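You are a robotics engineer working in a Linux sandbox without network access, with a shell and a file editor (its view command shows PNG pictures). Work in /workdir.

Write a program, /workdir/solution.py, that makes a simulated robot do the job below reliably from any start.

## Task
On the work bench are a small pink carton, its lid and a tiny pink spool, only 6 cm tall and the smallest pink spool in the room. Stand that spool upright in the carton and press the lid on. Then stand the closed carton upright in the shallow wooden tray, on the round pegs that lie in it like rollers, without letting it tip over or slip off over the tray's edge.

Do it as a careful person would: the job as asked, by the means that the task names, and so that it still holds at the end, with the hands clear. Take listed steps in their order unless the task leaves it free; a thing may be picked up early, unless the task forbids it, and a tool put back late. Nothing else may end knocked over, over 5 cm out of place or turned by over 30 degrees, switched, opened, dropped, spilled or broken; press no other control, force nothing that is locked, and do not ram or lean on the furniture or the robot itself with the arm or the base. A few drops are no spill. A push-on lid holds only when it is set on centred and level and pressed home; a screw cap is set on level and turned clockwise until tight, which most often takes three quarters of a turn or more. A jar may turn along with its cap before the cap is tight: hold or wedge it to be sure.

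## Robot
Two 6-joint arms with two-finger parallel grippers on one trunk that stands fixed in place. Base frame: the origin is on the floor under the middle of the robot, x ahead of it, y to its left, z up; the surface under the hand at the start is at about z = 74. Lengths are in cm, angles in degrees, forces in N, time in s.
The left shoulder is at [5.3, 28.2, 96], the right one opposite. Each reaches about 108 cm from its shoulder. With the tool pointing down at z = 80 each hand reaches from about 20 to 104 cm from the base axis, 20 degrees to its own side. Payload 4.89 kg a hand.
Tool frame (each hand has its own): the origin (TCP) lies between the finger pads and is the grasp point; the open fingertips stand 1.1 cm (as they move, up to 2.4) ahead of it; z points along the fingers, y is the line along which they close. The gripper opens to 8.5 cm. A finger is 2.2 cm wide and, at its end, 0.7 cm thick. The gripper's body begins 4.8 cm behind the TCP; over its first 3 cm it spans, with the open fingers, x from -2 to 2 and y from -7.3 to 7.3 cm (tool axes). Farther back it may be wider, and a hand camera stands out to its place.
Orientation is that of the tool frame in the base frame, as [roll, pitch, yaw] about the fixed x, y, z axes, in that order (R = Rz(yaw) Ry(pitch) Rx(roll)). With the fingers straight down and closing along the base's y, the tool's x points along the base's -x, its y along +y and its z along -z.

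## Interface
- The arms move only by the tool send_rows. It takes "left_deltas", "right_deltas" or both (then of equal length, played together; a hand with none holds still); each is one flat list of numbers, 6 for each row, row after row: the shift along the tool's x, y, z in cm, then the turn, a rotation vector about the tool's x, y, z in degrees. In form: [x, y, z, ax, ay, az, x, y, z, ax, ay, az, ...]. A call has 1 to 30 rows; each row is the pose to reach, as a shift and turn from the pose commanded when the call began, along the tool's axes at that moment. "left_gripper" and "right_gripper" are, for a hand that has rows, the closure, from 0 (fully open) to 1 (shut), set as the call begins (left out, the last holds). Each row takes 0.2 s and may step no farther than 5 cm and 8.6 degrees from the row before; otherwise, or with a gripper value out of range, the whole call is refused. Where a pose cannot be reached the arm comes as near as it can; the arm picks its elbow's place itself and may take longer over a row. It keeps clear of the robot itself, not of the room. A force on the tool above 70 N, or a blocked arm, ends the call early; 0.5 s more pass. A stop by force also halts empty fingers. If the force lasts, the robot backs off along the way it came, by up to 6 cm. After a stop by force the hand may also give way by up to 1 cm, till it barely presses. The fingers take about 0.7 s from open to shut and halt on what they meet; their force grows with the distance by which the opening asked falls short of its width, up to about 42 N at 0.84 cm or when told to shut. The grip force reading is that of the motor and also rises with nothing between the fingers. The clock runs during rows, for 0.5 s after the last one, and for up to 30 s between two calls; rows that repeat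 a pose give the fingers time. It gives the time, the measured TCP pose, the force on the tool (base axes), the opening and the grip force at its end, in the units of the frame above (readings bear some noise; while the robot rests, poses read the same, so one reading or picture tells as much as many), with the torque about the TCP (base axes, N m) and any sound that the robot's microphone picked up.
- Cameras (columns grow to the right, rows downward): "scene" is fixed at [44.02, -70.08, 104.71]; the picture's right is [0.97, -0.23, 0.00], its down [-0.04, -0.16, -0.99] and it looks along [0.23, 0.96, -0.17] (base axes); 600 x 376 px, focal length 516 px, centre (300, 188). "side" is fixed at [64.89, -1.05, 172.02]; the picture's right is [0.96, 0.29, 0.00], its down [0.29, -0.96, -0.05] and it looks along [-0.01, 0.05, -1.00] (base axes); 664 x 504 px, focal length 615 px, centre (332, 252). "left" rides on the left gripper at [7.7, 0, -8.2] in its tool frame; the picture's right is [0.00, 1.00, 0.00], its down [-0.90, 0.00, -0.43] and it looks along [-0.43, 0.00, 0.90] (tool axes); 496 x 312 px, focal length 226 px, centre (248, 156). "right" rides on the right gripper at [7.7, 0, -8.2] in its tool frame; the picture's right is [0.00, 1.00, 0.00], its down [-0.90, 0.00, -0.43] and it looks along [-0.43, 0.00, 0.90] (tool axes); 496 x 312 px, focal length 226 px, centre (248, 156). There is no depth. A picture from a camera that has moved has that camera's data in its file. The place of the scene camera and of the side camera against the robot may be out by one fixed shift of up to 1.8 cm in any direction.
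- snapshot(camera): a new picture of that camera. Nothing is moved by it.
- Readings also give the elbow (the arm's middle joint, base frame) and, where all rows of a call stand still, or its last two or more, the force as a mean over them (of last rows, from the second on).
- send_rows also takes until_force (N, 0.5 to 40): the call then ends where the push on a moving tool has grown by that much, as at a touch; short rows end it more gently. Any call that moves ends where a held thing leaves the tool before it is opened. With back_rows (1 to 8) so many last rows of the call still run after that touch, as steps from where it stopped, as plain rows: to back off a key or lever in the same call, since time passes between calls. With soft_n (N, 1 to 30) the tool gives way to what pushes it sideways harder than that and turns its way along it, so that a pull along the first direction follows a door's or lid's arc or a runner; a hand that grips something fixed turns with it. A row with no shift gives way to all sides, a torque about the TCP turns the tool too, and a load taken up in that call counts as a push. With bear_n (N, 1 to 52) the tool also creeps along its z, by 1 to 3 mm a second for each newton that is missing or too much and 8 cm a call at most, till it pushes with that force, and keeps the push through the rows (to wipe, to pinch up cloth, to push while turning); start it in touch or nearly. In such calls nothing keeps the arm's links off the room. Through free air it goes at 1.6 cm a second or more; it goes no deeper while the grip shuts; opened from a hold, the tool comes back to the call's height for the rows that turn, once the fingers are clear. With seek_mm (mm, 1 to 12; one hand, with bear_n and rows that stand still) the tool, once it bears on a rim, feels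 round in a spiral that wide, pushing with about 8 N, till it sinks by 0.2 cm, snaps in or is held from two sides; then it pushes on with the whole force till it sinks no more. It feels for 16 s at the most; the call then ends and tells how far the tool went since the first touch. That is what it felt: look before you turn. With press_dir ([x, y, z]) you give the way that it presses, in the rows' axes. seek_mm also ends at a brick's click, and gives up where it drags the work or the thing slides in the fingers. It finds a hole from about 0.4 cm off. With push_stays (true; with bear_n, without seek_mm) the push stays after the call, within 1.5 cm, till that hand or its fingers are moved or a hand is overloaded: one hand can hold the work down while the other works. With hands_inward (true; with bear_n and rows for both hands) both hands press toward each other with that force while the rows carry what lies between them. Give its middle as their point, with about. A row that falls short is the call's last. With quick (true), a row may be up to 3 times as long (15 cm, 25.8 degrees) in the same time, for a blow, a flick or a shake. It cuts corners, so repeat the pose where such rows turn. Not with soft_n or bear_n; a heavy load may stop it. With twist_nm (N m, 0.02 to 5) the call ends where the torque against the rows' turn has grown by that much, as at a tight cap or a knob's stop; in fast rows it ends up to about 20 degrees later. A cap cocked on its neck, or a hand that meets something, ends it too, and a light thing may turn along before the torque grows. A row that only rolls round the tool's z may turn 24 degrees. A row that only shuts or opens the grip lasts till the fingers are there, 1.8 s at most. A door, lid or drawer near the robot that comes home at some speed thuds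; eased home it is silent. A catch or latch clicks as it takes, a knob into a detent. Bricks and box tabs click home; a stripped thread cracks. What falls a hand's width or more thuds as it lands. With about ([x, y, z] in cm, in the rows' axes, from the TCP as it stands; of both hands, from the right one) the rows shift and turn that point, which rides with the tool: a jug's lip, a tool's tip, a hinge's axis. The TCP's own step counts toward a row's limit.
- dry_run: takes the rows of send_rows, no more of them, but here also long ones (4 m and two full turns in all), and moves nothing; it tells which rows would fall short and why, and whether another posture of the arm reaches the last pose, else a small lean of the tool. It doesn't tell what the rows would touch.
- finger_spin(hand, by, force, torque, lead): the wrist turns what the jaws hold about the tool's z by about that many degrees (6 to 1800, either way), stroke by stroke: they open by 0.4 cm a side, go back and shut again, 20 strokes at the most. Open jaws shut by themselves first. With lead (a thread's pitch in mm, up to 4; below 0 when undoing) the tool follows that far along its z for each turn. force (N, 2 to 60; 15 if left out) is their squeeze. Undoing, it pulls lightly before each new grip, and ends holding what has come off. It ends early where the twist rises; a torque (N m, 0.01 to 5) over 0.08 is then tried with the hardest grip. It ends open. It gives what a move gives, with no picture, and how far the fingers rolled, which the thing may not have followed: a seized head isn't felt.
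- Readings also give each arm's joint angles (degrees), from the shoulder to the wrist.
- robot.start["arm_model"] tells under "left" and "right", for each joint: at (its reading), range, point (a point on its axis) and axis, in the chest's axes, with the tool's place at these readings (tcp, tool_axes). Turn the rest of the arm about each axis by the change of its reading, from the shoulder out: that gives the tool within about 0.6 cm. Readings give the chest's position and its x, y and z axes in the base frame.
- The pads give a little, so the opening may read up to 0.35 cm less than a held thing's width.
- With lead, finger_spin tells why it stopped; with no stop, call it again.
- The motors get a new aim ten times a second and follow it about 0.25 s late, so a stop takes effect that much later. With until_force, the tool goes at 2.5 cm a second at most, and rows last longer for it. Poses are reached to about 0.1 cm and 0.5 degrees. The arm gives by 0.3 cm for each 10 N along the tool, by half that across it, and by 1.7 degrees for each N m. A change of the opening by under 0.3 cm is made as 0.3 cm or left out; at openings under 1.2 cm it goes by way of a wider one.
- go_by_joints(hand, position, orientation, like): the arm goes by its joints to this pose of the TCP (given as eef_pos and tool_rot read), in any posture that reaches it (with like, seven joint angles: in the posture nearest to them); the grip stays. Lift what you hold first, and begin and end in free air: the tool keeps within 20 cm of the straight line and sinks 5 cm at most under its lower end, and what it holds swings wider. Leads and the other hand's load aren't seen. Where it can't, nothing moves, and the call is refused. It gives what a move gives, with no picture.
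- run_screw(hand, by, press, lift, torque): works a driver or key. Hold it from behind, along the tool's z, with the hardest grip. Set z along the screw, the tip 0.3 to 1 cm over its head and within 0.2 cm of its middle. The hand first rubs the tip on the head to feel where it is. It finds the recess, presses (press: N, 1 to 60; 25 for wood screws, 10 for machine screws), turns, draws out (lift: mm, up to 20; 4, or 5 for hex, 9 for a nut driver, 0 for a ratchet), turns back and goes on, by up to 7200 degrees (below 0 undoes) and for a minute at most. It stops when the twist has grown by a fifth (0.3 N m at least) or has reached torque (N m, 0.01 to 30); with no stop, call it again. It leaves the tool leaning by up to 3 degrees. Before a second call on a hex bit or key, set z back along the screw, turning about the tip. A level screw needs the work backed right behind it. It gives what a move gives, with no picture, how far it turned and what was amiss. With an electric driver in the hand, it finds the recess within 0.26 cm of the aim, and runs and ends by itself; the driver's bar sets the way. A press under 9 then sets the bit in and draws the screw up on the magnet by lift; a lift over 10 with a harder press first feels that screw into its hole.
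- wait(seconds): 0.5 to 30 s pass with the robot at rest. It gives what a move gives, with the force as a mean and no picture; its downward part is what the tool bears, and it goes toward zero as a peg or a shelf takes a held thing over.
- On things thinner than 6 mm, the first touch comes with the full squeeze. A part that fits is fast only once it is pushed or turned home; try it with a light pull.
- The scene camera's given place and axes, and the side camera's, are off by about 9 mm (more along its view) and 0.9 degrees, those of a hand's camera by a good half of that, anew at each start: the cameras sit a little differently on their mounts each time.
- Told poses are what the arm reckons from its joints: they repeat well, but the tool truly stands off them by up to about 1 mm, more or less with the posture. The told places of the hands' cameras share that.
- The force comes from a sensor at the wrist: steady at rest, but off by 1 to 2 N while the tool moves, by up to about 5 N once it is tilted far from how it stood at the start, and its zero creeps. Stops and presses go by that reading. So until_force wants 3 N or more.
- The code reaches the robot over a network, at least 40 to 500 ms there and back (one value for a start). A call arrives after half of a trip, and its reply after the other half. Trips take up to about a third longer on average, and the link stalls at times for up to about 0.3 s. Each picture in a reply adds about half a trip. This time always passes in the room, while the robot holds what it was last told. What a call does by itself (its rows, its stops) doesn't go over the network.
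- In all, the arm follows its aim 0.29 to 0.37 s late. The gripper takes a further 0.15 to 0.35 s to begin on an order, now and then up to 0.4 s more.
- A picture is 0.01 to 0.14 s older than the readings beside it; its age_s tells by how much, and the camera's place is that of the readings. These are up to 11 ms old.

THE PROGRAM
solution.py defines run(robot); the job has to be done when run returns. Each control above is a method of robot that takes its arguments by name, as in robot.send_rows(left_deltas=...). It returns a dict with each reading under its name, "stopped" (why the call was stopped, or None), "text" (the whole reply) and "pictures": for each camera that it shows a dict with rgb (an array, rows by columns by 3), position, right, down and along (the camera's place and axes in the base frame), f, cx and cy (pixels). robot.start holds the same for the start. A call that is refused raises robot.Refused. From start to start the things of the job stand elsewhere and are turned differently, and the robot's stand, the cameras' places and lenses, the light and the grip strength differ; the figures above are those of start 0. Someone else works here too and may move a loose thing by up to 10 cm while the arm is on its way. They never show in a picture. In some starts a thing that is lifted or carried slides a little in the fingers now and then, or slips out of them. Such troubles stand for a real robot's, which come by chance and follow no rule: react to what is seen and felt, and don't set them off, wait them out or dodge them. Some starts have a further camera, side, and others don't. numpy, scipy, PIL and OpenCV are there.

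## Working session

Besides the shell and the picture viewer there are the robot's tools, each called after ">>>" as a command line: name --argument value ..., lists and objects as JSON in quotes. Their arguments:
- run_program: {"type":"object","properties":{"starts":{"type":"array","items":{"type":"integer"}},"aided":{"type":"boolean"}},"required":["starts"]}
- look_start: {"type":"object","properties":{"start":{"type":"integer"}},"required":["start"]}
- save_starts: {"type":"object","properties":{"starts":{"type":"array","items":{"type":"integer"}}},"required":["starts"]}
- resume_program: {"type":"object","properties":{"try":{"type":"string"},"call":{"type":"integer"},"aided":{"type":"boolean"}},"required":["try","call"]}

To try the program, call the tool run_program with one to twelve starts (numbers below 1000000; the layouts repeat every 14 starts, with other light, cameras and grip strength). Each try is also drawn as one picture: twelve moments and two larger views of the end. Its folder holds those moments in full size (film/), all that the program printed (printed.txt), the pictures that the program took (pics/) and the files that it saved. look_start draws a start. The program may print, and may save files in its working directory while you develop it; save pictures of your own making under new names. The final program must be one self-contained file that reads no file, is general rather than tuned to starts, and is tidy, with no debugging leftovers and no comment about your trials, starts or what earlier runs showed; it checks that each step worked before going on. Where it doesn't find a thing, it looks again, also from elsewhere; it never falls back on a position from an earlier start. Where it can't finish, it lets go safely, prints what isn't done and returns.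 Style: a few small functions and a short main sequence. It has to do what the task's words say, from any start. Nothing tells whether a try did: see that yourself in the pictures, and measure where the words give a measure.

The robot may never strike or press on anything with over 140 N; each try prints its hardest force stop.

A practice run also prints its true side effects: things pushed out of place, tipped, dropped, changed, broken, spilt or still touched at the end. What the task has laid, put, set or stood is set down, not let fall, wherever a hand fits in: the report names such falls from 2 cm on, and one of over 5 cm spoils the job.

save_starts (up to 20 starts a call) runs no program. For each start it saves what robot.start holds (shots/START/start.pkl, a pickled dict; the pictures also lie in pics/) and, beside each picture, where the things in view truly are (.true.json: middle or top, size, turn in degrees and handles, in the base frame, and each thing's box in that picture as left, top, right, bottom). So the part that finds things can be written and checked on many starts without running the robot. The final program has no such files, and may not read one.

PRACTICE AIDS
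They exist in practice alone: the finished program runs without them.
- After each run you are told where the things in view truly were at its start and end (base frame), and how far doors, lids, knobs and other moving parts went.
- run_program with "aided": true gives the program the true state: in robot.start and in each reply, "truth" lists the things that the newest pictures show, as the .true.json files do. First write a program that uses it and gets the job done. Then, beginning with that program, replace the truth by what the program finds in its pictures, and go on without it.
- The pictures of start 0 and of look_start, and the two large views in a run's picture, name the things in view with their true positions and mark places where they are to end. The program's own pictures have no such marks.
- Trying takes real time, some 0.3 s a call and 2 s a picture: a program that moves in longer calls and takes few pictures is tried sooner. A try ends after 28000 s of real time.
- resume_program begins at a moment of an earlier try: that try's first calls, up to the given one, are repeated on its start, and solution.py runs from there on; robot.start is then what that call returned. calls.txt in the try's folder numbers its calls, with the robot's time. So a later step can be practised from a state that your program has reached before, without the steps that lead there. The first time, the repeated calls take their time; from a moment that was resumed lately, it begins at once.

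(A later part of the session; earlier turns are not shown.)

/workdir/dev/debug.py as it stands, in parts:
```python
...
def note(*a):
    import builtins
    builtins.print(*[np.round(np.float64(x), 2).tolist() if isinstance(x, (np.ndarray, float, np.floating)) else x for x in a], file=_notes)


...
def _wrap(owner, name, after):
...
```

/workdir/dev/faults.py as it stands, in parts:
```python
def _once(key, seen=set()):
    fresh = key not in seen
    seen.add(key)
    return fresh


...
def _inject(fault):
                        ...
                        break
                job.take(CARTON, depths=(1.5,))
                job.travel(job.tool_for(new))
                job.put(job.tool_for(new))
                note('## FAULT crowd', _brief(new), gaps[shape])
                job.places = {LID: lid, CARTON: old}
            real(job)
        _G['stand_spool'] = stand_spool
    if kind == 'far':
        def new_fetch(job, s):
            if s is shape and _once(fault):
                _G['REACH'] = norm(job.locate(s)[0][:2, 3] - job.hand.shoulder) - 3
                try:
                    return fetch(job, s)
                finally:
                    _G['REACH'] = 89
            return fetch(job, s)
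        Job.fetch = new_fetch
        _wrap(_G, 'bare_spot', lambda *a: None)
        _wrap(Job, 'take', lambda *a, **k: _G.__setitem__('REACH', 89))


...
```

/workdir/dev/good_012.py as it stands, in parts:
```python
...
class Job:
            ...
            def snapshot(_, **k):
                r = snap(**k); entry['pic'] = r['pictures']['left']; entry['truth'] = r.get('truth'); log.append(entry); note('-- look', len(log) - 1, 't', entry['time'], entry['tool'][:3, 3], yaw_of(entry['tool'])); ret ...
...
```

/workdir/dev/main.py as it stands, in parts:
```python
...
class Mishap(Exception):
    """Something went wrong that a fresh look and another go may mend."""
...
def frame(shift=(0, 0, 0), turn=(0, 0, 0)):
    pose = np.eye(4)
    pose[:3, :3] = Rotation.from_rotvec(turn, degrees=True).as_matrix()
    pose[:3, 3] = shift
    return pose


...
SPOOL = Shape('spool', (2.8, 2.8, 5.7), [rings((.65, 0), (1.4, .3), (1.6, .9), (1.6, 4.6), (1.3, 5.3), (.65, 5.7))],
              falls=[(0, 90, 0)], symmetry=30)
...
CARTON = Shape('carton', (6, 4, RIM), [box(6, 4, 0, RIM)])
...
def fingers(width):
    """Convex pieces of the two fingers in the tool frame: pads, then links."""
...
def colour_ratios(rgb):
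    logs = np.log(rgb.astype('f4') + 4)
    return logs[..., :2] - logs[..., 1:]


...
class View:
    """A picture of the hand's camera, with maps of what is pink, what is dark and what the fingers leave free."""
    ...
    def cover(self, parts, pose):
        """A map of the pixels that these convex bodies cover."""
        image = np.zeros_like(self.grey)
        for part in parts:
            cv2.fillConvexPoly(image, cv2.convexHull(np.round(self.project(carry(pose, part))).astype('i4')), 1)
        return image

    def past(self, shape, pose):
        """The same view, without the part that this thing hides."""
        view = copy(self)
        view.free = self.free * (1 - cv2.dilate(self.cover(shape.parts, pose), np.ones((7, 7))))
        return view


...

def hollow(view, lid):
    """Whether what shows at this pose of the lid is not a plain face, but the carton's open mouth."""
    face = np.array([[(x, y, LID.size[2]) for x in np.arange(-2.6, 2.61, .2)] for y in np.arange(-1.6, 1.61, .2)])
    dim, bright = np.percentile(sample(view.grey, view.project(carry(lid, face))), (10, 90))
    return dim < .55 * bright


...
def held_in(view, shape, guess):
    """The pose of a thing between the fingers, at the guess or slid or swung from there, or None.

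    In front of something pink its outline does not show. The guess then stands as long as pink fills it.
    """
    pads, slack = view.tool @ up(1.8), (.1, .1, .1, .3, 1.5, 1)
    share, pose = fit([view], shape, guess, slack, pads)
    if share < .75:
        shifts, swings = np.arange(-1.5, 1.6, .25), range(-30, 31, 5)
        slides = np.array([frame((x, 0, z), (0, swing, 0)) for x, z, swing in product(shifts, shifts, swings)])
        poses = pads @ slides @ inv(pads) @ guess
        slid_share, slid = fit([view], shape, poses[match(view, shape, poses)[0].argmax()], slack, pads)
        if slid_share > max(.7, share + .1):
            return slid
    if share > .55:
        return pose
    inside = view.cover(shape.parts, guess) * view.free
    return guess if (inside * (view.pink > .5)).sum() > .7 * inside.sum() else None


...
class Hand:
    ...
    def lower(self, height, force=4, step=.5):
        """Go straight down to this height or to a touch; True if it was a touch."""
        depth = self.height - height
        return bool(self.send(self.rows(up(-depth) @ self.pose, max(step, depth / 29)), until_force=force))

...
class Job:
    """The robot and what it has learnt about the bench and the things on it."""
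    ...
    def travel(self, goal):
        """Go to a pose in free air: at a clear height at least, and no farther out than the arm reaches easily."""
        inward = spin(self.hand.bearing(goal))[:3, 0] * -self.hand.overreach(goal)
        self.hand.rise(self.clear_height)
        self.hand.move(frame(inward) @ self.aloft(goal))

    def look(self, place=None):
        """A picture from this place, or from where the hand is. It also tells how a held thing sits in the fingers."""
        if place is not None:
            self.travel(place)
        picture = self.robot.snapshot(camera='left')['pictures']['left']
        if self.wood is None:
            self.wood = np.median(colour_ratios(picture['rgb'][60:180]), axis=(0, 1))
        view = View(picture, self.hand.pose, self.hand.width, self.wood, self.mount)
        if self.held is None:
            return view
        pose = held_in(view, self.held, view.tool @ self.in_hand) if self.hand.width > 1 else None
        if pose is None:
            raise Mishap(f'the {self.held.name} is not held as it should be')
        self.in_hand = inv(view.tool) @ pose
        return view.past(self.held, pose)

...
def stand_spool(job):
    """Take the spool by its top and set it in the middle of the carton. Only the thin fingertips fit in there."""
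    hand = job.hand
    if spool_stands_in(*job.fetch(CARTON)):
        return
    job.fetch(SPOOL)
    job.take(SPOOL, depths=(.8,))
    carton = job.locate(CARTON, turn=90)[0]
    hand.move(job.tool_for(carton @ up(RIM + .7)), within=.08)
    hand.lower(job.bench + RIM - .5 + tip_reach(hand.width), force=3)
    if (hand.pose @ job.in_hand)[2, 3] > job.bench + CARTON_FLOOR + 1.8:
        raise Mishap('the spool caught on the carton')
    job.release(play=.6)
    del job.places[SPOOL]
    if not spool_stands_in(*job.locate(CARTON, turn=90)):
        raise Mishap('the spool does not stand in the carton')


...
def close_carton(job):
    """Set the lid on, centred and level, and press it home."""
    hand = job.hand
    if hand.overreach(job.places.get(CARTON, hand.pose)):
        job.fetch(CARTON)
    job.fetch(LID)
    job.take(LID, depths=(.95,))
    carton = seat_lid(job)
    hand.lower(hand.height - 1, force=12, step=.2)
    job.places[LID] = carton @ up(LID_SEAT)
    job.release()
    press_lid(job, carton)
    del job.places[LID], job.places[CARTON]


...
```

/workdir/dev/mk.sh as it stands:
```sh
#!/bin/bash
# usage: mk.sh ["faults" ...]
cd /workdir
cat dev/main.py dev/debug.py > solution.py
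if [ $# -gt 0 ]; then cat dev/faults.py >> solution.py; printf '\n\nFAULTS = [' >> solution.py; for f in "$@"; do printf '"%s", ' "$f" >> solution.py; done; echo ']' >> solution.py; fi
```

>>> run_program --starts '[51,53,54,55,56,57,58,59,60]'

```text
start 51: the program ran to its end; ended at 168 s after 118 calls; force stops 0; side effects: none; picture: runs/022_start51/film.png
truly, at the start (base frame, cm): yarn spool middle [52.7, 0.3, 76.8], turned -173.0 degrees; label box top [54.6, -7.0, 74.4], turned -76.0 degrees; label box middle [54.6, -7.0, 77.4], turned -76.0 degrees; peg tray top [86.5, 17.5, 74.5], turned -90.0 degrees; start ring middle [77.8, 28.7, 74.3], turned -90.0 degrees; box lid middle [65.0, -13.0, 74.6], turned -90.0 degrees; spare peg middle [86.5, 20.3, 75.3], turned -90.0 degrees; spare peg middle [86.5, 17.3, 75.3], turned -90.0 degrees; peg tray middle [86.5, 17.5, 75.4], turned -90.0 degrees; spare peg middle [86.5, 14.3, 75.3], turned -90.0 degrees; zero key middle [84.2, 6.9, 77.5], slid to -0.0 (shut 0.0, open 0.4); end counter middle [83.0, 5.0, 75.7], turned -90.0 degrees; count key middle [84.2, 3.5, 77.5], slid to -0.0 (shut 0.0, open 0.4); old warp slip middle [81.5, -22.5, 74.0], its own corners [[78.3, -15.9, 74.0], [77.2, -28.5, 74.0], [84.7, -29.2, 74.0], [85.8, -16.5, 74.0]], 100% lying open; warp yarn middle [91.9, 46.5, 74.2]; warp card middle [81.0, -8.0, 74.0], turned -86.0 degrees
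truly, at the end (base frame, cm): yarn spool middle [86.4, 18.6, 79.3], turned 5.0 degrees; label box top [86.4, 18.5, 76.4], turned 179.0 degrees; label box middle [86.4, 18.5, 79.4], turned 179.0 degrees; peg tray top [86.5, 17.5, 74.5], turned -90.0 degrees; box lid middle [86.4, 18.5, 82.4], turned -180.0 degrees; zero key middle [84.2, 6.9, 77.5], slid to -0.0 (shut 0.0, open 0.4); count key middle [84.2, 3.5, 77.5], slid to -0.0 (shut 0.0, open 0.4); spare peg middle [86.5, 14.3, 75.3], turned -90.0 degrees; spare peg middle [86.5, 17.3, 75.3], turned -90.0 degrees; peg tray middle [86.5, 17.5, 75.4], turned -90.0 degrees; spare peg middle [86.5, 20.3, 75.3], turned -90.0 degrees; end counter middle [83.0, 5.0, 75.7], turned -90.0 degrees; warp cone middle [105.0, 22.0, 82.0], turned -90.0 degrees; start ring middle [77.8, 28.7, 74.3], turned -90.0 degrees; warp card middle [81.0, -8.0, 74.0], turned -86.0 degrees; yarn cone middle [117.0, 7.5, 81.0], turned -90.0 degrees
truly, parts that move: zero key slides from 0 (shut) to 4 (open) mm: -0 at the start, -0 to -0 on the way, -0 at the end; count key slides from 0 (shut) to 4 (open) mm: -0 at the start, -0 to -0 on the way, -0 at the end; tool drawer slides from 0 (shut) to 300 (open) mm: 0 at the start, 0 to 0 on the way, 0 at the end; shuttle drawer slides from 0 (shut) to 300 (open) mm: 0 at the start, 0 to 0 on the way, 0 at the end
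FAULTS 
Done.

start 53: the program ran to its end; ended at 238 s after 150 calls; force stops 0; side effects: none; picture: runs/022_start53/film.png
truly, at the start (base frame, cm): yarn spool middle [66.7, 9.9, 76.8], turned 51.0 degrees; label box top [52.4, 3.8, 74.4], turned 39.0 degrees; label box middle [52.4, 3.8, 77.4], turned 39.0 degrees; peg tray top [86.5, 22.5, 74.5], turned -90.0 degrees; box lid middle [65.0, -8.0, 74.6], turned -90.0 degrees; start ring middle [77.8, 33.7, 74.3], turned -90.0 degrees; old warp slip middle [81.5, -17.5, 74.0], its own corners [[78.3, -10.9, 74.0], [77.2, -23.5, 74.0], [84.7, -24.2, 74.0], [85.8, -11.5, 74.0]], 100% lying open; warp card middle [81.0, -3.0, 74.0], turned -86.0 degrees; shuttle drawer middle [68.6, 35.7, 62.6], slid to 0.0 (shut 0.0, open 30.0); pencil middle [85.0, -26.5, 74.4], turned -2.0 degrees
truly, at the end (base frame, cm): yarn spool middle [86.4, 21.3, 79.3], turned 51.0 degrees; label box top [86.4, 21.3, 76.4], turned 0.0 degrees; label box middle [86.4, 21.3, 79.4], turned 0.0 degrees; peg tray top [86.5, 22.5, 74.5], turned -90.0 degrees; box lid middle [86.4, 21.3, 82.4], turned 180.0 degrees; zero key middle [84.2, 11.9, 77.5], slid to -0.0 (shut 0.0, open 0.4); count key middle [84.2, 8.5, 77.5], slid to -0.0 (shut 0.0, open 0.4); spare peg middle [86.5, 19.3, 75.3], turned -90.0 degrees; end counter middle [83.0, 10.0, 75.7], turned -90.0 degrees; spare peg middle [86.5, 22.3, 75.3], turned -90.0 degrees; peg tray middle [86.5, 22.5, 75.4], turned -90.0 degrees; spare peg middle [86.5, 25.3, 75.3], turned -90.0 degrees; warp cone middle [105.0, 27.0, 82.0], turned -90.0 degrees; start ring middle [77.8, 33.7, 74.3], turned -90.0 degrees; warp card middle [81.0, -3.0, 74.0], turned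 -86.0 degrees; yarn cone middle [117.0, 12.5, 81.0], turned -90.0 degrees
truly, parts that move: shuttle drawer slides from 0 (shut) to 300 (open) mm: 0 at the start, 0 to 0 on the way, 0 at the end; zero key slides from 0 (shut) to 4 (open) mm: -0 at the start, -0 to -0 on the way, -0 at the end; count key slides from 0 (shut) to 4 (open) mm: -0 at the start, -0 to -0 on the way, -0 at the end; tool drawer slides from 0 (shut) to 300 (open) mm: 0 at the start, 0 to 0 on the way, 0 at the end
FAULTS crowd:lid
Done.

start 54: the program ran to its end; ended at 215 s after 146 calls; force stops 0; side effects: none; picture: runs/022_start54/film.png
truly, at the start (base frame, cm): yarn spool middle [67.1, 16.9, 76.8], turned 109.0 degrees; label box top [67.8, -3.4, 74.4], turned 155.0 degrees; label box middle [67.8, -3.4, 77.4], turned 155.0 degrees; peg tray top [86.5, 17.5, 74.5], turned -90.0 degrees; box lid middle [65.0, -13.0, 74.6], turned -90.0 degrees; start ring middle [77.8, 28.7, 74.3], turned -90.0 degrees; old warp slip middle [81.5, -22.5, 74.0], its own corners [[78.3, -15.9, 74.0], [77.2, -28.5, 74.0], [84.7, -29.2, 74.0], [85.8, -16.5, 74.0]], 100% lying open; pencil middle [85.0, -31.5, 74.4], turned -2.0 degrees; spare peg middle [86.5, 20.3, 75.3], turned -90.0 degrees; warp card middle [81.0, -8.0, 74.0], turned -86.0 degrees; spare peg middle [86.5, 17.3, 75.3], turned -90.0 degrees; peg tray middle [86.5, 17.5, 75.4], turned -90.0 degrees; shuttle drawer middle [68.6, 30.7, 62.6], slid to 0.0 (shut 0.0, open 30.0); tool drawer middle [68.6, -36.8, 62.6], slid to 0.0 (shut 0.0, open 30.0); spare peg middle [86.5, 14.3, 75.3], turned -90.0 degrees; woven sample middle [87.7, -45.2, 74.1], its own corners [[77.1, -34.4, 74.2], [77.6, -56.1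, 74.1], [97.6, -55.7, 74.1], [97.1, -34.0, 74.1]], 100% lying open
truly, at the end (base frame, cm): yarn spool middle [86.4, 16.4, 79.3], turned 136.0 degrees; label box top [86.3, 16.4, 76.4], turned 0.0 degrees; label box middle [86.3, 16.4, 79.4], turned 0.0 degrees; peg tray top [86.5, 17.5, 74.5], turned -90.0 degrees; box lid middle [86.3, 16.4, 82.4], turned 180.0 degrees; zero key middle [84.2, 6.9, 77.5], slid to -0.0 (shut 0.0, open 0.4); count key middle [84.2, 3.5, 77.5], slid to -0.0 (shut 0.0, open 0.4); spare peg middle [86.5, 14.3, 75.3], turned -90.0 degrees; end counter middle [83.0, 5.0, 75.7], turned -90.0 degrees; spare peg middle [86.5, 17.3, 75.3], turned -90.0 degrees; peg tray middle [86.5, 17.5, 75.4], turned -90.0 degrees; spare peg middle [86.5, 20.3, 75.3], turned -90.0 degrees; warp cone middle [105.0, 22.0, 82.0], turned -90.0 degrees; start ring middle [77.8, 28.7, 74.3], turned -90.0 degrees; warp card middle [81.0, -8.0, 74.0], turned -86.0 degrees; yarn cone middle [117.0, 7.5, 81.0], turned -90.0 degrees
truly, parts that move: shuttle drawer slides from 0 (shut) to 300 (open) mm: 0 at the start, 0 to 0 on the way, 0 at the end; tool drawer slides from 0 (shut) to 300 (open) mm: 0 at the start, 0 to 0 on the way, 0 at the end; zero key slides from 0 (shut) to 4 (open) mm: -0 at the start, -0 to -0 on the way, -0 at the end; count key slides from 0 (shut) to 4 (open) mm: -0 at the start, -0 to -0 on the way, -0 at the end
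FAULTS crowd:spool
Done.

start 55: the program ran to its end; ended at 215 s after 146 calls; force stops 0; side effects: none; picture: runs/022_start55/film.png
truly, at the start (base frame, cm): yarn spool middle [74.4, 29.8, 76.8], turned -70.0 degrees; label box top [56.4, -8.1, 74.4], turned -111.0 degrees; label box middle [56.4, -8.1, 77.4], turned -111.0 degrees; peg tray top [86.5, 12.5, 74.5], turned -90.0 degrees; box lid middle [65.0, -18.0, 74.6], turned -90.0 degrees; old warp slip middle [81.5, -27.5, 74.0], its own corners [[78.3, -20.8, 74.0], [77.2, -33.5, 74.0], [84.7, -34.2, 74.0], [85.8, -21.5, 74.0]], 100% lying open; warp card middle [81.0, -13.0, 74.0], turned -86.0 degrees; start ring middle [77.8, 23.7, 74.3], turned -90.0 degrees
truly, at the end (base frame, cm): yarn spool middle [86.5, 13.4, 79.3], turned 103.0 degrees; label box top [86.5, 13.4, 76.4], turned -180.0 degrees; label box middle [86.5, 13.4, 79.4], turned -180.0 degrees; peg tray top [86.5, 12.5, 74.5], turned -90.0 degrees; box lid middle [86.5, 13.4, 82.4], turned -180.0 degrees; zero key middle [84.2, 1.9, 77.5], slid to -0.0 (shut 0.0, open 0.4); count key middle [84.2, -1.5, 77.5], slid to -0.0 (shut 0.0, open 0.4); spare peg middle [86.5, 9.3, 75.3], turned -90.0 degrees; spare peg middle [86.5, 12.3, 75.3], turned -90.0 degrees; peg tray middle [86.5, 12.5, 75.4], turned -90.0 degrees; end counter middle [83.0, 0.0, 75.7], turned -90.0 degrees; spare peg middle [86.5, 15.3, 75.3], turned -90.0 degrees; warp cone middle [105.0, 17.0, 82.0], turned -90.0 degrees; start ring middle [77.8, 23.7, 74.3], turned -90.0 degrees; warp card middle [81.0, -13.0, 74.0], turned -86.0 degrees; yarn cone middle [117.0, 2.5, 81.0], turned -90.0 degrees
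truly, parts that move: zero key slides from 0 (shut) to 4 (open) mm: -0 at the start, -0 to -0 on the way, -0 at the end; count key slides from 0 (shut) to 4 (open) mm: -0 at the start, -0 to -0 on the way, -0 at the end; tool drawer slides from 0 (shut) to 300 (open) mm: 0 at the start, 0 to 0 on the way, 0 at the end; shuttle drawer slides from 0 (shut) to 300 (open) mm: 0 at the start, 0 to 0 on the way, 0 at the end
FAULTS crowd:lid
Done.

start 56: the program ran to its end; ended at 269 s after 155 calls; force stops 0; side effects: none; picture: runs/022_start56/film.png
truly, at the start (base frame, cm): yarn spool middle [60.9, -5.3, 76.8], turned -58.0 degrees; label box top [69.3, 18.1, 74.4], turned 82.0 degrees; label box middle [69.3, 18.1, 77.4], turned 82.0 degrees; peg tray top [91.5, 17.5, 74.5], turned -90.0 degrees; box lid middle [70.0, -13.0, 74.6], turned -90.0 degrees; old warp slip middle [86.5, -22.5, 74.0], its own corners [[83.3, -15.9, 74.0], [82.2, -28.5, 74.0], [89.7, -29.2, 74.0], [90.8, -16.5, 74.0]], 100% lying open; pencil middle [90.0, -31.5, 74.4], turned -2.0 degrees; warp card middle [86.0, -8.0, 74.0], turned -86.0 degrees; start ring middle [82.8, 28.7, 74.3], turned -90.0 degrees; tool drawer middle [73.6, -36.8, 62.6], slid to 0.0 (shut 0.0, open 30.0); count key middle [89.2, 3.5, 77.5], slid to -0.0 (shut 0.0, open 0.4); woven sample middle [92.7, -45.2, 74.1], its own corners [[82.1, -34.4, 74.2], [82.6, -56.1, 74.1], [102.6, -55.7, 74.1], [102.1, -34.0, 74.1]], 100% lying open; end counter middle [88.0, 5.0, 75.7], turned -90.0 degrees
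truly, at the end (base frame, cm): yarn spool middle [90.2, 18.4, 79.3], turned 123.0 degrees; label box top [90.2, 18.5, 76.4], turned 180.0 degrees; label box middle [90.2, 18.5, 79.4], turned 180.0 degrees; peg tray top [91.5, 17.5, 74.5], turned -90.0 degrees; box lid middle [90.2, 18.5, 82.4], turned 0.0 degrees; zero key middle [89.2, 6.9, 77.5], slid to -0.0 (shut 0.0, open 0.4); count key middle [89.2, 3.5, 77.5], slid to -0.0 (shut 0.0, open 0.4); spare peg middle [91.5, 14.3, 75.3], turned -90.0 degrees; spare peg middle [91.5, 17.3, 75.3], turned -90.0 degrees; peg tray middle [91.5, 17.5, 75.4], turned -90.0 degrees; end counter middle [88.0, 5.0, 75.7], turned -90.0 degrees; spare peg middle [91.5, 20.3, 75.3], turned -90.0 degrees; warp cone middle [110.0, 22.0, 82.0], turned -90.0 degrees; start ring middle [82.8, 28.7, 74.3], turned -90.0 degrees; warp card middle [86.0, -8.0, 74.0], turned -86.0 degrees; yarn cone middle [122.0, 7.5, 81.0], turned -90.0 degrees
truly, parts that move: tool drawer slides from 0 (shut) to 300 (open) mm: 0 at the start, 0 to 0 on the way, 0 at the end; count key slides from 0 (shut) to 4 (open) mm: -0 at the start, -0 to -0 on the way, -0 at the end; zero key slides from 0 (shut) to 4 (open) mm: -0 at the start, -0 to -0 on the way, -0 at the end; shuttle drawer slides from 0 (shut) to 300 (open) mm: 0 at the start, 0 to 0 on the way, 0 at the end
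FAULTS crowd:spool
Done.

start 57: the program ran to its end; ended at 212 s after 151 calls; force stops 0; side effects: none; picture: runs/022_start57/film.png
truly, at the start (base frame, cm): yarn spool middle [62.6, 4.2, 76.8], turned -17.0 degrees; label box top [48.8, -16.3, 74.4], turned 165.0 degrees; label box middle [48.8, -16.3, 77.4], turned 165.0 degrees; peg tray top [81.5, 17.5, 74.5], turned -90.0 degrees; pencil middle [80.0, -31.5, 74.4], turned -2.0 degrees; old warp slip middle [76.5, -22.5, 74.0], its own corners [[73.3, -15.8, 74.0], [72.2, -28.5, 74.0], [79.7, -29.2, 74.0], [80.8, -16.5, 74.0]], 100% lying open; woven sample middle [82.7, -45.2, 74.1], its own corners [[72.1, -34.4, 74.2], [72.6, -56.1, 74.1], [92.6, -55.7, 74.1], [92.1, -34.0, 74.1]], 100% lying open; box lid middle [60.0, -13.0, 74.6], turned -90.0 degrees; zero key middle [79.2, 6.9, 77.5], slid to -0.0 (shut 0.0, open 0.4); count key middle [79.2, 3.5, 77.5], slid to -0.0 (shut 0.0, open 0.4); end counter middle [78.0, 5.0, 75.7], turned -90.0 degrees; start ring middle [72.8, 28.7, 74.3], turned -90.0 degrees; tool drawer middle [63.6, -36.8, 62.6], slid to 0.0 (shut 0.0, open 30.0); spare peg middle [81.5, 14.3, 75.3], turned -90.0 degrees; spare peg middle [81.5, 17.3, 75.3], turned -90.0 degrees; warp card middle [76.0, -8.0, 74.0], turned -86.0 degrees
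truly, at the end (base frame, cm): yarn spool middle [81.4, 18.6, 79.3], turned 166.0 degrees; label box top [81.4, 18.7, 76.4], turned 0.0 degrees; label box middle [81.4, 18.7, 79.4], turned 0.0 degrees; peg tray top [81.5, 17.5, 74.5], turned -90.0 degrees; box lid middle [81.4, 18.7, 82.4], turned 180.0 degrees; zero key middle [79.2, 6.9, 77.5], slid to -0.0 (shut 0.0, open 0.4); count key middle [79.2, 3.5, 77.5], slid to -0.0 (shut 0.0, open 0.4); spare peg middle [81.5, 14.3, 75.3], turned -90.0 degrees; spare peg middle [81.5, 17.3, 75.3], turned -90.0 degrees; peg tray middle [81.5, 17.5, 75.4], turned -90.0 degrees; spare peg middle [81.5, 20.4, 75.3], turned -90.0 degrees; end counter middle [78.0, 5.0, 75.7], turned -90.0 degrees; warp cone middle [100.0, 22.0, 82.0], turned -90.0 degrees; start ring middle [72.8, 28.7, 74.3], turned -90.0 degrees; warp card middle [76.0, -8.0, 74.0], turned -86.0 degrees; yarn cone middle [112.0, 7.5, 81.0], turned -90.0 degrees
truly, parts that move: zero key slides from 0 (shut) to 4 (open) mm: -0 at the start, -0 to -0 on the way, -0 at the end; count key slides from 0 (shut) to 4 (open) mm: -0 at the start, -0 to -0 on the way, -0 at the end; tool drawer slides from 0 (shut) to 300 (open) mm: 0 at the start, 0 to 0 on the way, 0 at the end; shuttle drawer slides from 0 (shut) to 300 (open) mm: 0 at the start, 0 to 0 on the way, 0 at the end; ball winder crank turns from 0 (shut) to 360 (open) degrees: -0 at the start, -0 to -0 on the way, -0 at the end
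FAULTS crowd:lid
Done.

start 58: the program ran to its end; ended at 233 s after 132 calls; force stops 0; side effects: none; picture: runs/022_start58/film.png
truly, at the start (base frame, cm): yarn spool middle [58.6, 19.0, 76.8], turned 103.0 degrees; label box top [53.4, -12.5, 74.4], turned 169.0 degrees; label box middle [53.4, -12.5, 77.4], turned 169.0 degrees; peg tray top [86.5, 17.5, 74.5], turned -90.0 degrees; box lid middle [65.0, -13.0, 74.6], turned -90.0 degrees; start ring middle [77.8, 28.7, 74.3], turned -90.0 degrees; old warp slip middle [81.5, -22.5, 74.0], its own corners [[78.3, -15.9, 74.0], [77.2, -28.5, 74.0], [84.7, -29.2, 74.0], [85.8, -16.5, 74.0]], 100% lying open; pencil middle [85.0, -31.5, 74.4], turned -2.0 degrees; spare peg middle [86.5, 20.3, 75.3], turned -90.0 degrees; zero key middle [84.2, 6.9, 77.5], slid to -0.0 (shut 0.0, open 0.4); spare peg middle [86.5, 17.3, 75.3], turned -90.0 degrees; warp card middle [81.0, -8.0, 74.0], turned -86.0 degrees; peg tray middle [86.5, 17.5, 75.4], turned -90.0 degrees
truly, at the end (base frame, cm): yarn spool middle [86.3, 18.7, 79.3], turned 101.0 degrees; label box top [86.3, 18.7, 76.4], turned 180.0 degrees; label box middle [86.3, 18.7, 79.4], turned 180.0 degrees; peg tray top [86.5, 17.5, 74.5], turned -90.0 degrees; box lid middle [86.3, 18.7, 82.4], turned 180.0 degrees; zero key middle [84.2, 6.9, 77.5], slid to -0.0 (shut 0.0, open 0.4); count key middle [84.2, 3.5, 77.5], slid to -0.0 (shut 0.0, open 0.4); spare peg middle [86.5, 14.3, 75.3], turned -90.0 degrees; spare peg middle [86.5, 17.3, 75.3], turned -90.0 degrees; peg tray middle [86.5, 17.5, 75.4], turned -90.0 degrees; spare peg middle [86.5, 20.3, 75.3], turned -90.0 degrees; end counter middle [83.0, 5.0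, 75.7], turned -90.0 degrees; warp cone middle [105.0, 22.0, 82.0], turned -90.0 degrees; start ring middle [77.8, 28.7, 74.3], turned -90.0 degrees; warp card middle [81.0, -8.0, 74.0], turned -86.0 degrees; yarn cone middle [117.0, 7.5, 81.0], turned -90.0 degrees
truly, parts that move: zero key slides from 0 (shut) to 4 (open) mm: -0 at the start, -0 to -0 on the way, -0 at the end; count key slides from 0 (shut) to 4 (open) mm: -0 at the start, -0 to -0 on the way, -0 at the end; tool drawer slides from 0 (shut) to 300 (open) mm: 0 at the start, 0 to 0 on the way, 0 at the end; shuttle drawer slides from 0 (shut) to 300 (open) mm: 0 at the start, 0 to 0 on the way, 0 at the end
FAULTS crowd:spool
stand_spool: the fingers missed the carton
Done.

start 59: the program ran to its end; ended at 226 s after 145 calls; force stops 0; side effects: none; picture: runs/022_start59/film.png
truly, at the start (base frame, cm): yarn spool middle [59.5, 18.3, 76.8], turned -9.0 degrees; label box top [65.4, -2.3, 74.4], turned 44.0 degrees; label box middle [65.4, -2.3, 77.4], turned 44.0 degrees; peg tray top [86.5, 17.5, 74.5], turned -90.0 degrees; box lid middle [65.0, -13.0, 74.6], turned -90.0 degrees; start ring middle [77.8, 28.7, 74.3], turned -90.0 degrees; warp card middle [81.0, -8.0, 74.0], turned -86.0 degrees; spare peg middle [86.5, 20.3, 75.3], turned -90.0 degrees; old warp slip middle [81.5, -22.5, 74.0], its own corners [[78.3, -15.9, 74.0], [77.2, -28.5, 74.0], [84.7, -29.2, 74.0], [85.8, -16.5, 74.0]], 100% lying open; spare peg middle [86.5, 17.3, 75.3], turned -90.0 degrees; peg tray middle [86.5, 17.5, 75.4], turned -90.0 degrees; shuttle drawer middle [68.6, 30.7, 62.6], slid to 0.0 (shut 0.0, open 30.0)
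truly, at the end (base frame, cm): yarn spool middle [86.5, 18.6, 79.3], turned -10.0 degrees; label box top [86.4, 18.6, 76.4], turned 1.0 degrees; label box middle [86.4, 18.6, 79.4], turned 1.0 degrees; peg tray top [86.5, 17.5, 74.5], turned -90.0 degrees; box lid middle [86.4, 18.6, 82.4], turned -179.0 degrees; zero key middle [84.2, 6.9, 77.5], slid to -0.0 (shut 0.0, open 0.4); count key middle [84.2, 3.5, 77.5], slid to -0.0 (shut 0.0, open 0.4); spare peg middle [86.5, 14.3, 75.3], turned -90.0 degrees; spare peg middle [86.5, 17.3, 75.3], turned -90.0 degrees; peg tray middle [86.5, 17.5, 75.4], turned -90.0 degrees; spare peg middle [86.5, 20.3, 75.3], turned -90.0 degrees; end counter middle [83.0, 5.0, 75.7], turned -90.0 degrees; warp cone middle [105.0, 22.0, 82.0], turned -90.0 degrees; start ring middle [77.8, 28.7, 74.3], turned -90.0 degrees; warp card middle [81.0, -8.0, 74.0], turned -86.0 degrees; yarn cone middle [117.0, 7.5, 81.0], turned -90.0 degrees
truly, parts that move: shuttle drawer slides from 0 (shut) to 300 (open) mm: 0 at the start, 0 to 0 on the way, 0 at the end; zero key slides from 0 (shut) to 4 (open) mm: -0 at the start, -0 to -0 on the way, -0 at the end; count key slides from 0 (shut) to 4 (open) mm: -0 at the start, -0 to -0 on the way, -0 at the end; tool drawer slides from 0 (shut) to 300 (open) mm: 0 at the start, 0 to 0 on the way, 0 at the end
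FAULTS crowd:lid
Done.

start 60: the program ran to its end; ended at 252 s after 156 calls; force stops 0; side effects: none; picture: runs/022_start60/film.png
truly, at the start (base frame, cm): yarn spool middle [68.8, 4.8, 76.8], turned -19.0 degrees; label box top [57.3, -25.1, 74.4], turned 88.0 degrees; label box middle [57.3, -25.1, 77.4], turned 88.0 degrees; peg tray top [91.5, 12.5, 74.5], turned -90.0 degrees; box lid middle [70.0, -18.0, 74.6], turned -90.0 degrees; start ring middle [82.8, 23.7, 74.3], turned -90.0 degrees; old warp slip middle [86.5, -27.5, 74.0], its own corners [[83.3, -20.9, 74.0], [82.2, -33.5, 74.0], [89.7, -34.2, 74.0], [90.8, -21.5, 74.0]], 100% lying open; zero key middle [89.2, 1.9, 77.5], slid to -0.0 (shut 0.0, open 0.4); pencil middle [90.0, -36.5, 74.4], turned -2.0 degrees; shuttle drawer middle [73.6, 25.7, 62.6], slid to 0.0 (shut 0.0, open 30.0); end counter middle [88.0, 0.0, 75.7], turned -90.0 degrees; warp card middle [86.0, -13.0, 74.0], turned -86.0 degrees; count key middle [89.2, -1.5, 77.5], slid to -0.0 (shut 0.0, open 0.4)
truly, at the end (base frame, cm): yarn spool middle [88.5, 13.4, 79.3], turned -54.0 degrees; label box top [88.4, 13.4, 76.4], turned -180.0 degrees; label box middle [88.4, 13.4, 79.4], turned -180.0 degrees; peg tray top [91.5, 12.5, 74.5], turned -90.0 degrees; box lid middle [88.4, 13.4, 82.4], turned 0.0 degrees; zero key middle [89.2, 1.9, 77.5], slid to -0.0 (shut 0.0, open 0.4); count key middle [89.2, -1.5, 77.5], slid to -0.0 (shut 0.0, open 0.4); spare peg middle [91.5, 9.3, 75.3], turned -90.0 degrees; spare peg middle [91.5, 12.3, 75.3], turned -90.0 degrees; end counter middle [88.0, 0.0, 75.7], turned -90.0 degrees; peg tray middle [91.5, 12.5, 75.4], turned -90.0 degrees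; spare peg middle [91.5, 15.3, 75.3], turned -90.0 degrees; start ring middle [82.8, 23.7, 74.3], turned -90.0 degrees; warp cone middle [110.0, 17.0, 82.0], turned -90.0 degrees; warp card middle [86.0, -13.0, 74.0], turned -86.0 degrees; yarn cone middle [122.0, 2.5, 81.0], turned -90.0 degrees
truly, parts that move: zero key slides from 0 (shut) to 4 (open) mm: -0 at the start, -0 to -0 on the way, -0 at the end; shuttle drawer slides from 0 (shut) to 300 (open) mm: 0 at the start, 0 to 0 on the way, 0 at the end; count key slides from 0 (shut) to 4 (open) mm: -0 at the start, -0 to -0 on the way, -0 at the end; tool drawer slides from 0 (shut) to 300 (open) mm: 0 at the start, 0 to 0 on the way, 0 at the end
FAULTS crowd:spool
Done.
```

```bash
cd /workdir; python3 dev/stats.py 022; grep -h "FAULT crowd" runs/022*/notes.txt; grep -B12 -A14 "missed the carton" runs/022_start58/notes.txt | grep -vE "search|fit" | cut -c1-120; for s in 53 56 57 60; do echo $s; grep -E "^lower 4 .* True|None$" runs/022_start$s/notes.txt | grep -v "False" | cut -c1-50; done
```

```text
calib7 27 median 0.98 0.96@22/57 0.96@22/57 0.96@22/57 0.97@22/54 0.97@22/54
held carton yes 7 median 0.86 0.73@22/57 0.76@22/53 0.77@22/55 0.86@22/60 0.92@22/59
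held closed carton yes 18 median 0.975 0.8@22/55 0.81@22/58 0.83@22/58 0.84@22/51 0.88@22/51
held lid yes 18 median 1.0 0.89@22/57 0.96@22/57 0.97@22/56 0.98@22/51 0.98@22/53
held spool yes 18 median 0.925 0.8@22/54 0.81@22/57 0.85@22/57 0.88@22/53 0.88@22/60
pegs 69 median 0.27 0.18@22/51 0.18@22/51 0.18@22/51 0.18@22/58 0.18@22/58
survey carton 13 median 0.8 0.7@22/57 0.71@22/60 0.75@22/54 0.76@22/60 0.78@22/55
survey lid 9 median 0.83 0.73@22/57 0.73@22/58 0.73@22/60 0.81@22/54 0.83@22/53
survey spool 16 median 0.78 0.72@22/56 0.74@22/51 0.74@22/54 0.74@22/56 0.75@22/57
thing carton no 4 median 0.21 0.45@22/57 0.29@22/53 0.13@22/60 0.04@22/56
thing carton yes 48 median 0.98 0.8@22/58 0.84@22/51 0.84@22/54 0.87@22/55 0.91@22/55
thing closed carton yes 18 median 1.0 0.88@22/51 0.98@22/53 0.99@22/55 0.99@22/59 0.99@22/60
thing lid yes 18 median 1.0 1.0@22/51 1.0@22/51 1.0@22/53 1.0@22/53 1.0@22/54
thing spool yes 17 median 0.91 0.84@22/60 0.88@22/51 0.9@22/56 0.9@22/58 0.91@22/54
## FAULT crowd [70.09, -0.84, 74.11, 126.83, 1.0] 1.7
## FAULT crowd [70.1, 10.25, 73.99, 166.75, 1.0] 2.63
## FAULT crowd [56.75, -20.89, 73.95, 14.71, 1.0] 1.72
## FAULT crowd [65.45, 0.63, 74.03, 147.77, 1.0] 2.65
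## FAULT crowd [62.67, -20.68, 74.04, 45.23, 1.0] 1.93
## FAULT crowd [58.24, -5.91, 73.98, 141.16, 1.0] 2.14
## FAULT crowd [67.54, -2.15, 74.09, 52.83, 1.0] 1.98
-- look 15 t 70.5 [64.0, 18.96, 87.34, 0.0, -1.0]
thing spool [58.62, 19.0, 73.95, 2.71, 1.0]
-- look 16 t 73.2 [59.99, 23.99, 108.02, -0.0, -1.0]
-- look 17 t 76.1 [60.04, 1.95, 107.92, -0.0, -1.0]
-- look 18 t 79.0 [59.98, -20.03, 108.07, -0.0, -1.0]
-- look 19 t 83.6 [52.11, -17.88, 87.43, -105.0, -1.0]
thing carton [53.37, -12.57, 73.95, 78.62, 1.0]
lower 4 to 81.46 False 81.44 w 6.0 None
## stand_spool: the fingers missed the carton
-- look 20 t 100.2 [52.28, -17.91, 87.38, -101.4, -1.0]
thing carton [55.41, -19.28, 73.95, 79.9, 1.0]
-- look 21 t 102.2 [54.41, -24.72, 87.4, -100.3, -1.0]
thing carton [55.4, -19.22, 73.95, 80.21, 1.0]
core False
-- look 22 t 106.5 [64.02, 19.33, 87.39, 2.9, -1.0]
thing spool [58.62, 19.01, 73.95, 3.08, 1.0]
lower 4 to 81.19 False 81.15 w 4.8 None
-- look 23 t 118.3 [58.62, 18.97, 85.21, 2.9, -1.0]
53
thing carton None
lower 4 to 81.93 True 82.28 w 4.49 stopped in row 
56
thing carton None
lower 4 to 81.89 True 82.27 w 4.48 stopped in row 
57
thing carton None
lower 4 to 81.62 True 81.91 w 6.53 stopped in row 
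60
thing carton None
lower 4 to 81.87 True 82.23 w 4.53 stopped in row 
```

```bash
cd /workdir; python3 - <<'E'
p='/workdir/dev/main.py'; s=open(p).read()
def rep(a,b):
    global s
    assert s.count(a)==1,a
    s=s.replace(a,b)
rep('''def hollow(view, lid):''','''def filled(view, shape, pose):
    """The share of the shape's outline, as far as it is in view, that is filled with pink."""
    inside = view.cover(shape.parts, pose) * view.free
    return (inside * (view.pink > .5)).sum() / (inside.sum() + 1)


def hollow(view, lid):''')
rep('''    inside = view.cover(shape.parts, guess) * view.free
    return guess if (inside * (view.pink > .5)).sum() > .7 * inside.sum() else None
''','''    return guess if filled(view, shape, guess) > .7 else None
''')
rep('''    def look(self, place=None):
        """A picture from this place, or from where the hand is. It also tells how a held thing sits in the fingers."""
        if place is not None:
            self.travel(place)
        picture = self.robot.snapshot(camera='left')['pictures']['left']
        if self.wood is None:
            self.wood = np.median(colour_ratios(picture['rgb'][60:180]), axis=(0, 1))
        view = View(picture, self.hand.pose, self.hand.width, self.wood, self.mount)
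''','''    def view(self):
        picture = self.robot.snapshot(camera='left')['pictures']['left']
        if self.wood is None:
            self.wood = np.median(colour_ratios(picture['rgb'][60:180]), axis=(0, 1))
        return View(picture, self.hand.pose, self.hand.width, self.wood, self.mount)

    def look(self, place=None):
        """A view from this place, or from where the hand is. It also tells how a held thing sits in the fingers."""
        if place is not None:
            self.travel(place)
        view = self.view()
''')
rep('''        raise Mishap('the spool caught on the carton')
''','''        raise Mishap('the spool caught on the carton')
    if filled(job.view().past(SPOOL, hand.pose @ job.in_hand), CARTON, carton) < .3:
        raise Mishap('the carton is no longer under the spool')
''')
rep('''    hand.lower(hand.height - 1, force=12, step=.2)
''','''    if not hand.lower(hand.height - 1, force=12, step=.2):
        raise Mishap('the carton is no longer under the lid')
''')
open(p,'w').write(s)
p='/workdir/dev/debug.py'; s=open(p).read()
s=s.replace("_wrap(_G, 'bare_spot'","_wrap(_G, 'filled', lambda r, v, shape, p: note('filled', shape.name, r))\n_wrap(_G, 'bare_spot'")
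open(p,'w').write(s)
p='/workdir/dev/faults.py'; s=open(p).read()
s=s.replace("    if kind == 'far':",'''    if kind == 'ghost':
        locate = Job.locate

        def new_locate(job, s, *a, **k):
            pose, view = locate(job, s, *a, **k)
            if s is CARTON and job.held is shape and _once(fault):
                note('## FAULT ghost')
                pose = frame((0, 8, 0)) @ pose
            return pose, view
        Job.locate = new_locate
    if kind == 'far':''')
open(p,'w').write(s)
E
grep -h "^lower 12" runs/02*/notes.txt | cut -d' ' -f5 | sort | uniq -c; grep -m1 "thing carton" runs/022_start51/notes.txt; awk 'length>120' dev/main.py; dev/mk.sh "64=ghost:spool ghost:lid"
```

```text
     25 True
thing carton [54.51, -7.03, 74.06, 14.08, 1.0]
```

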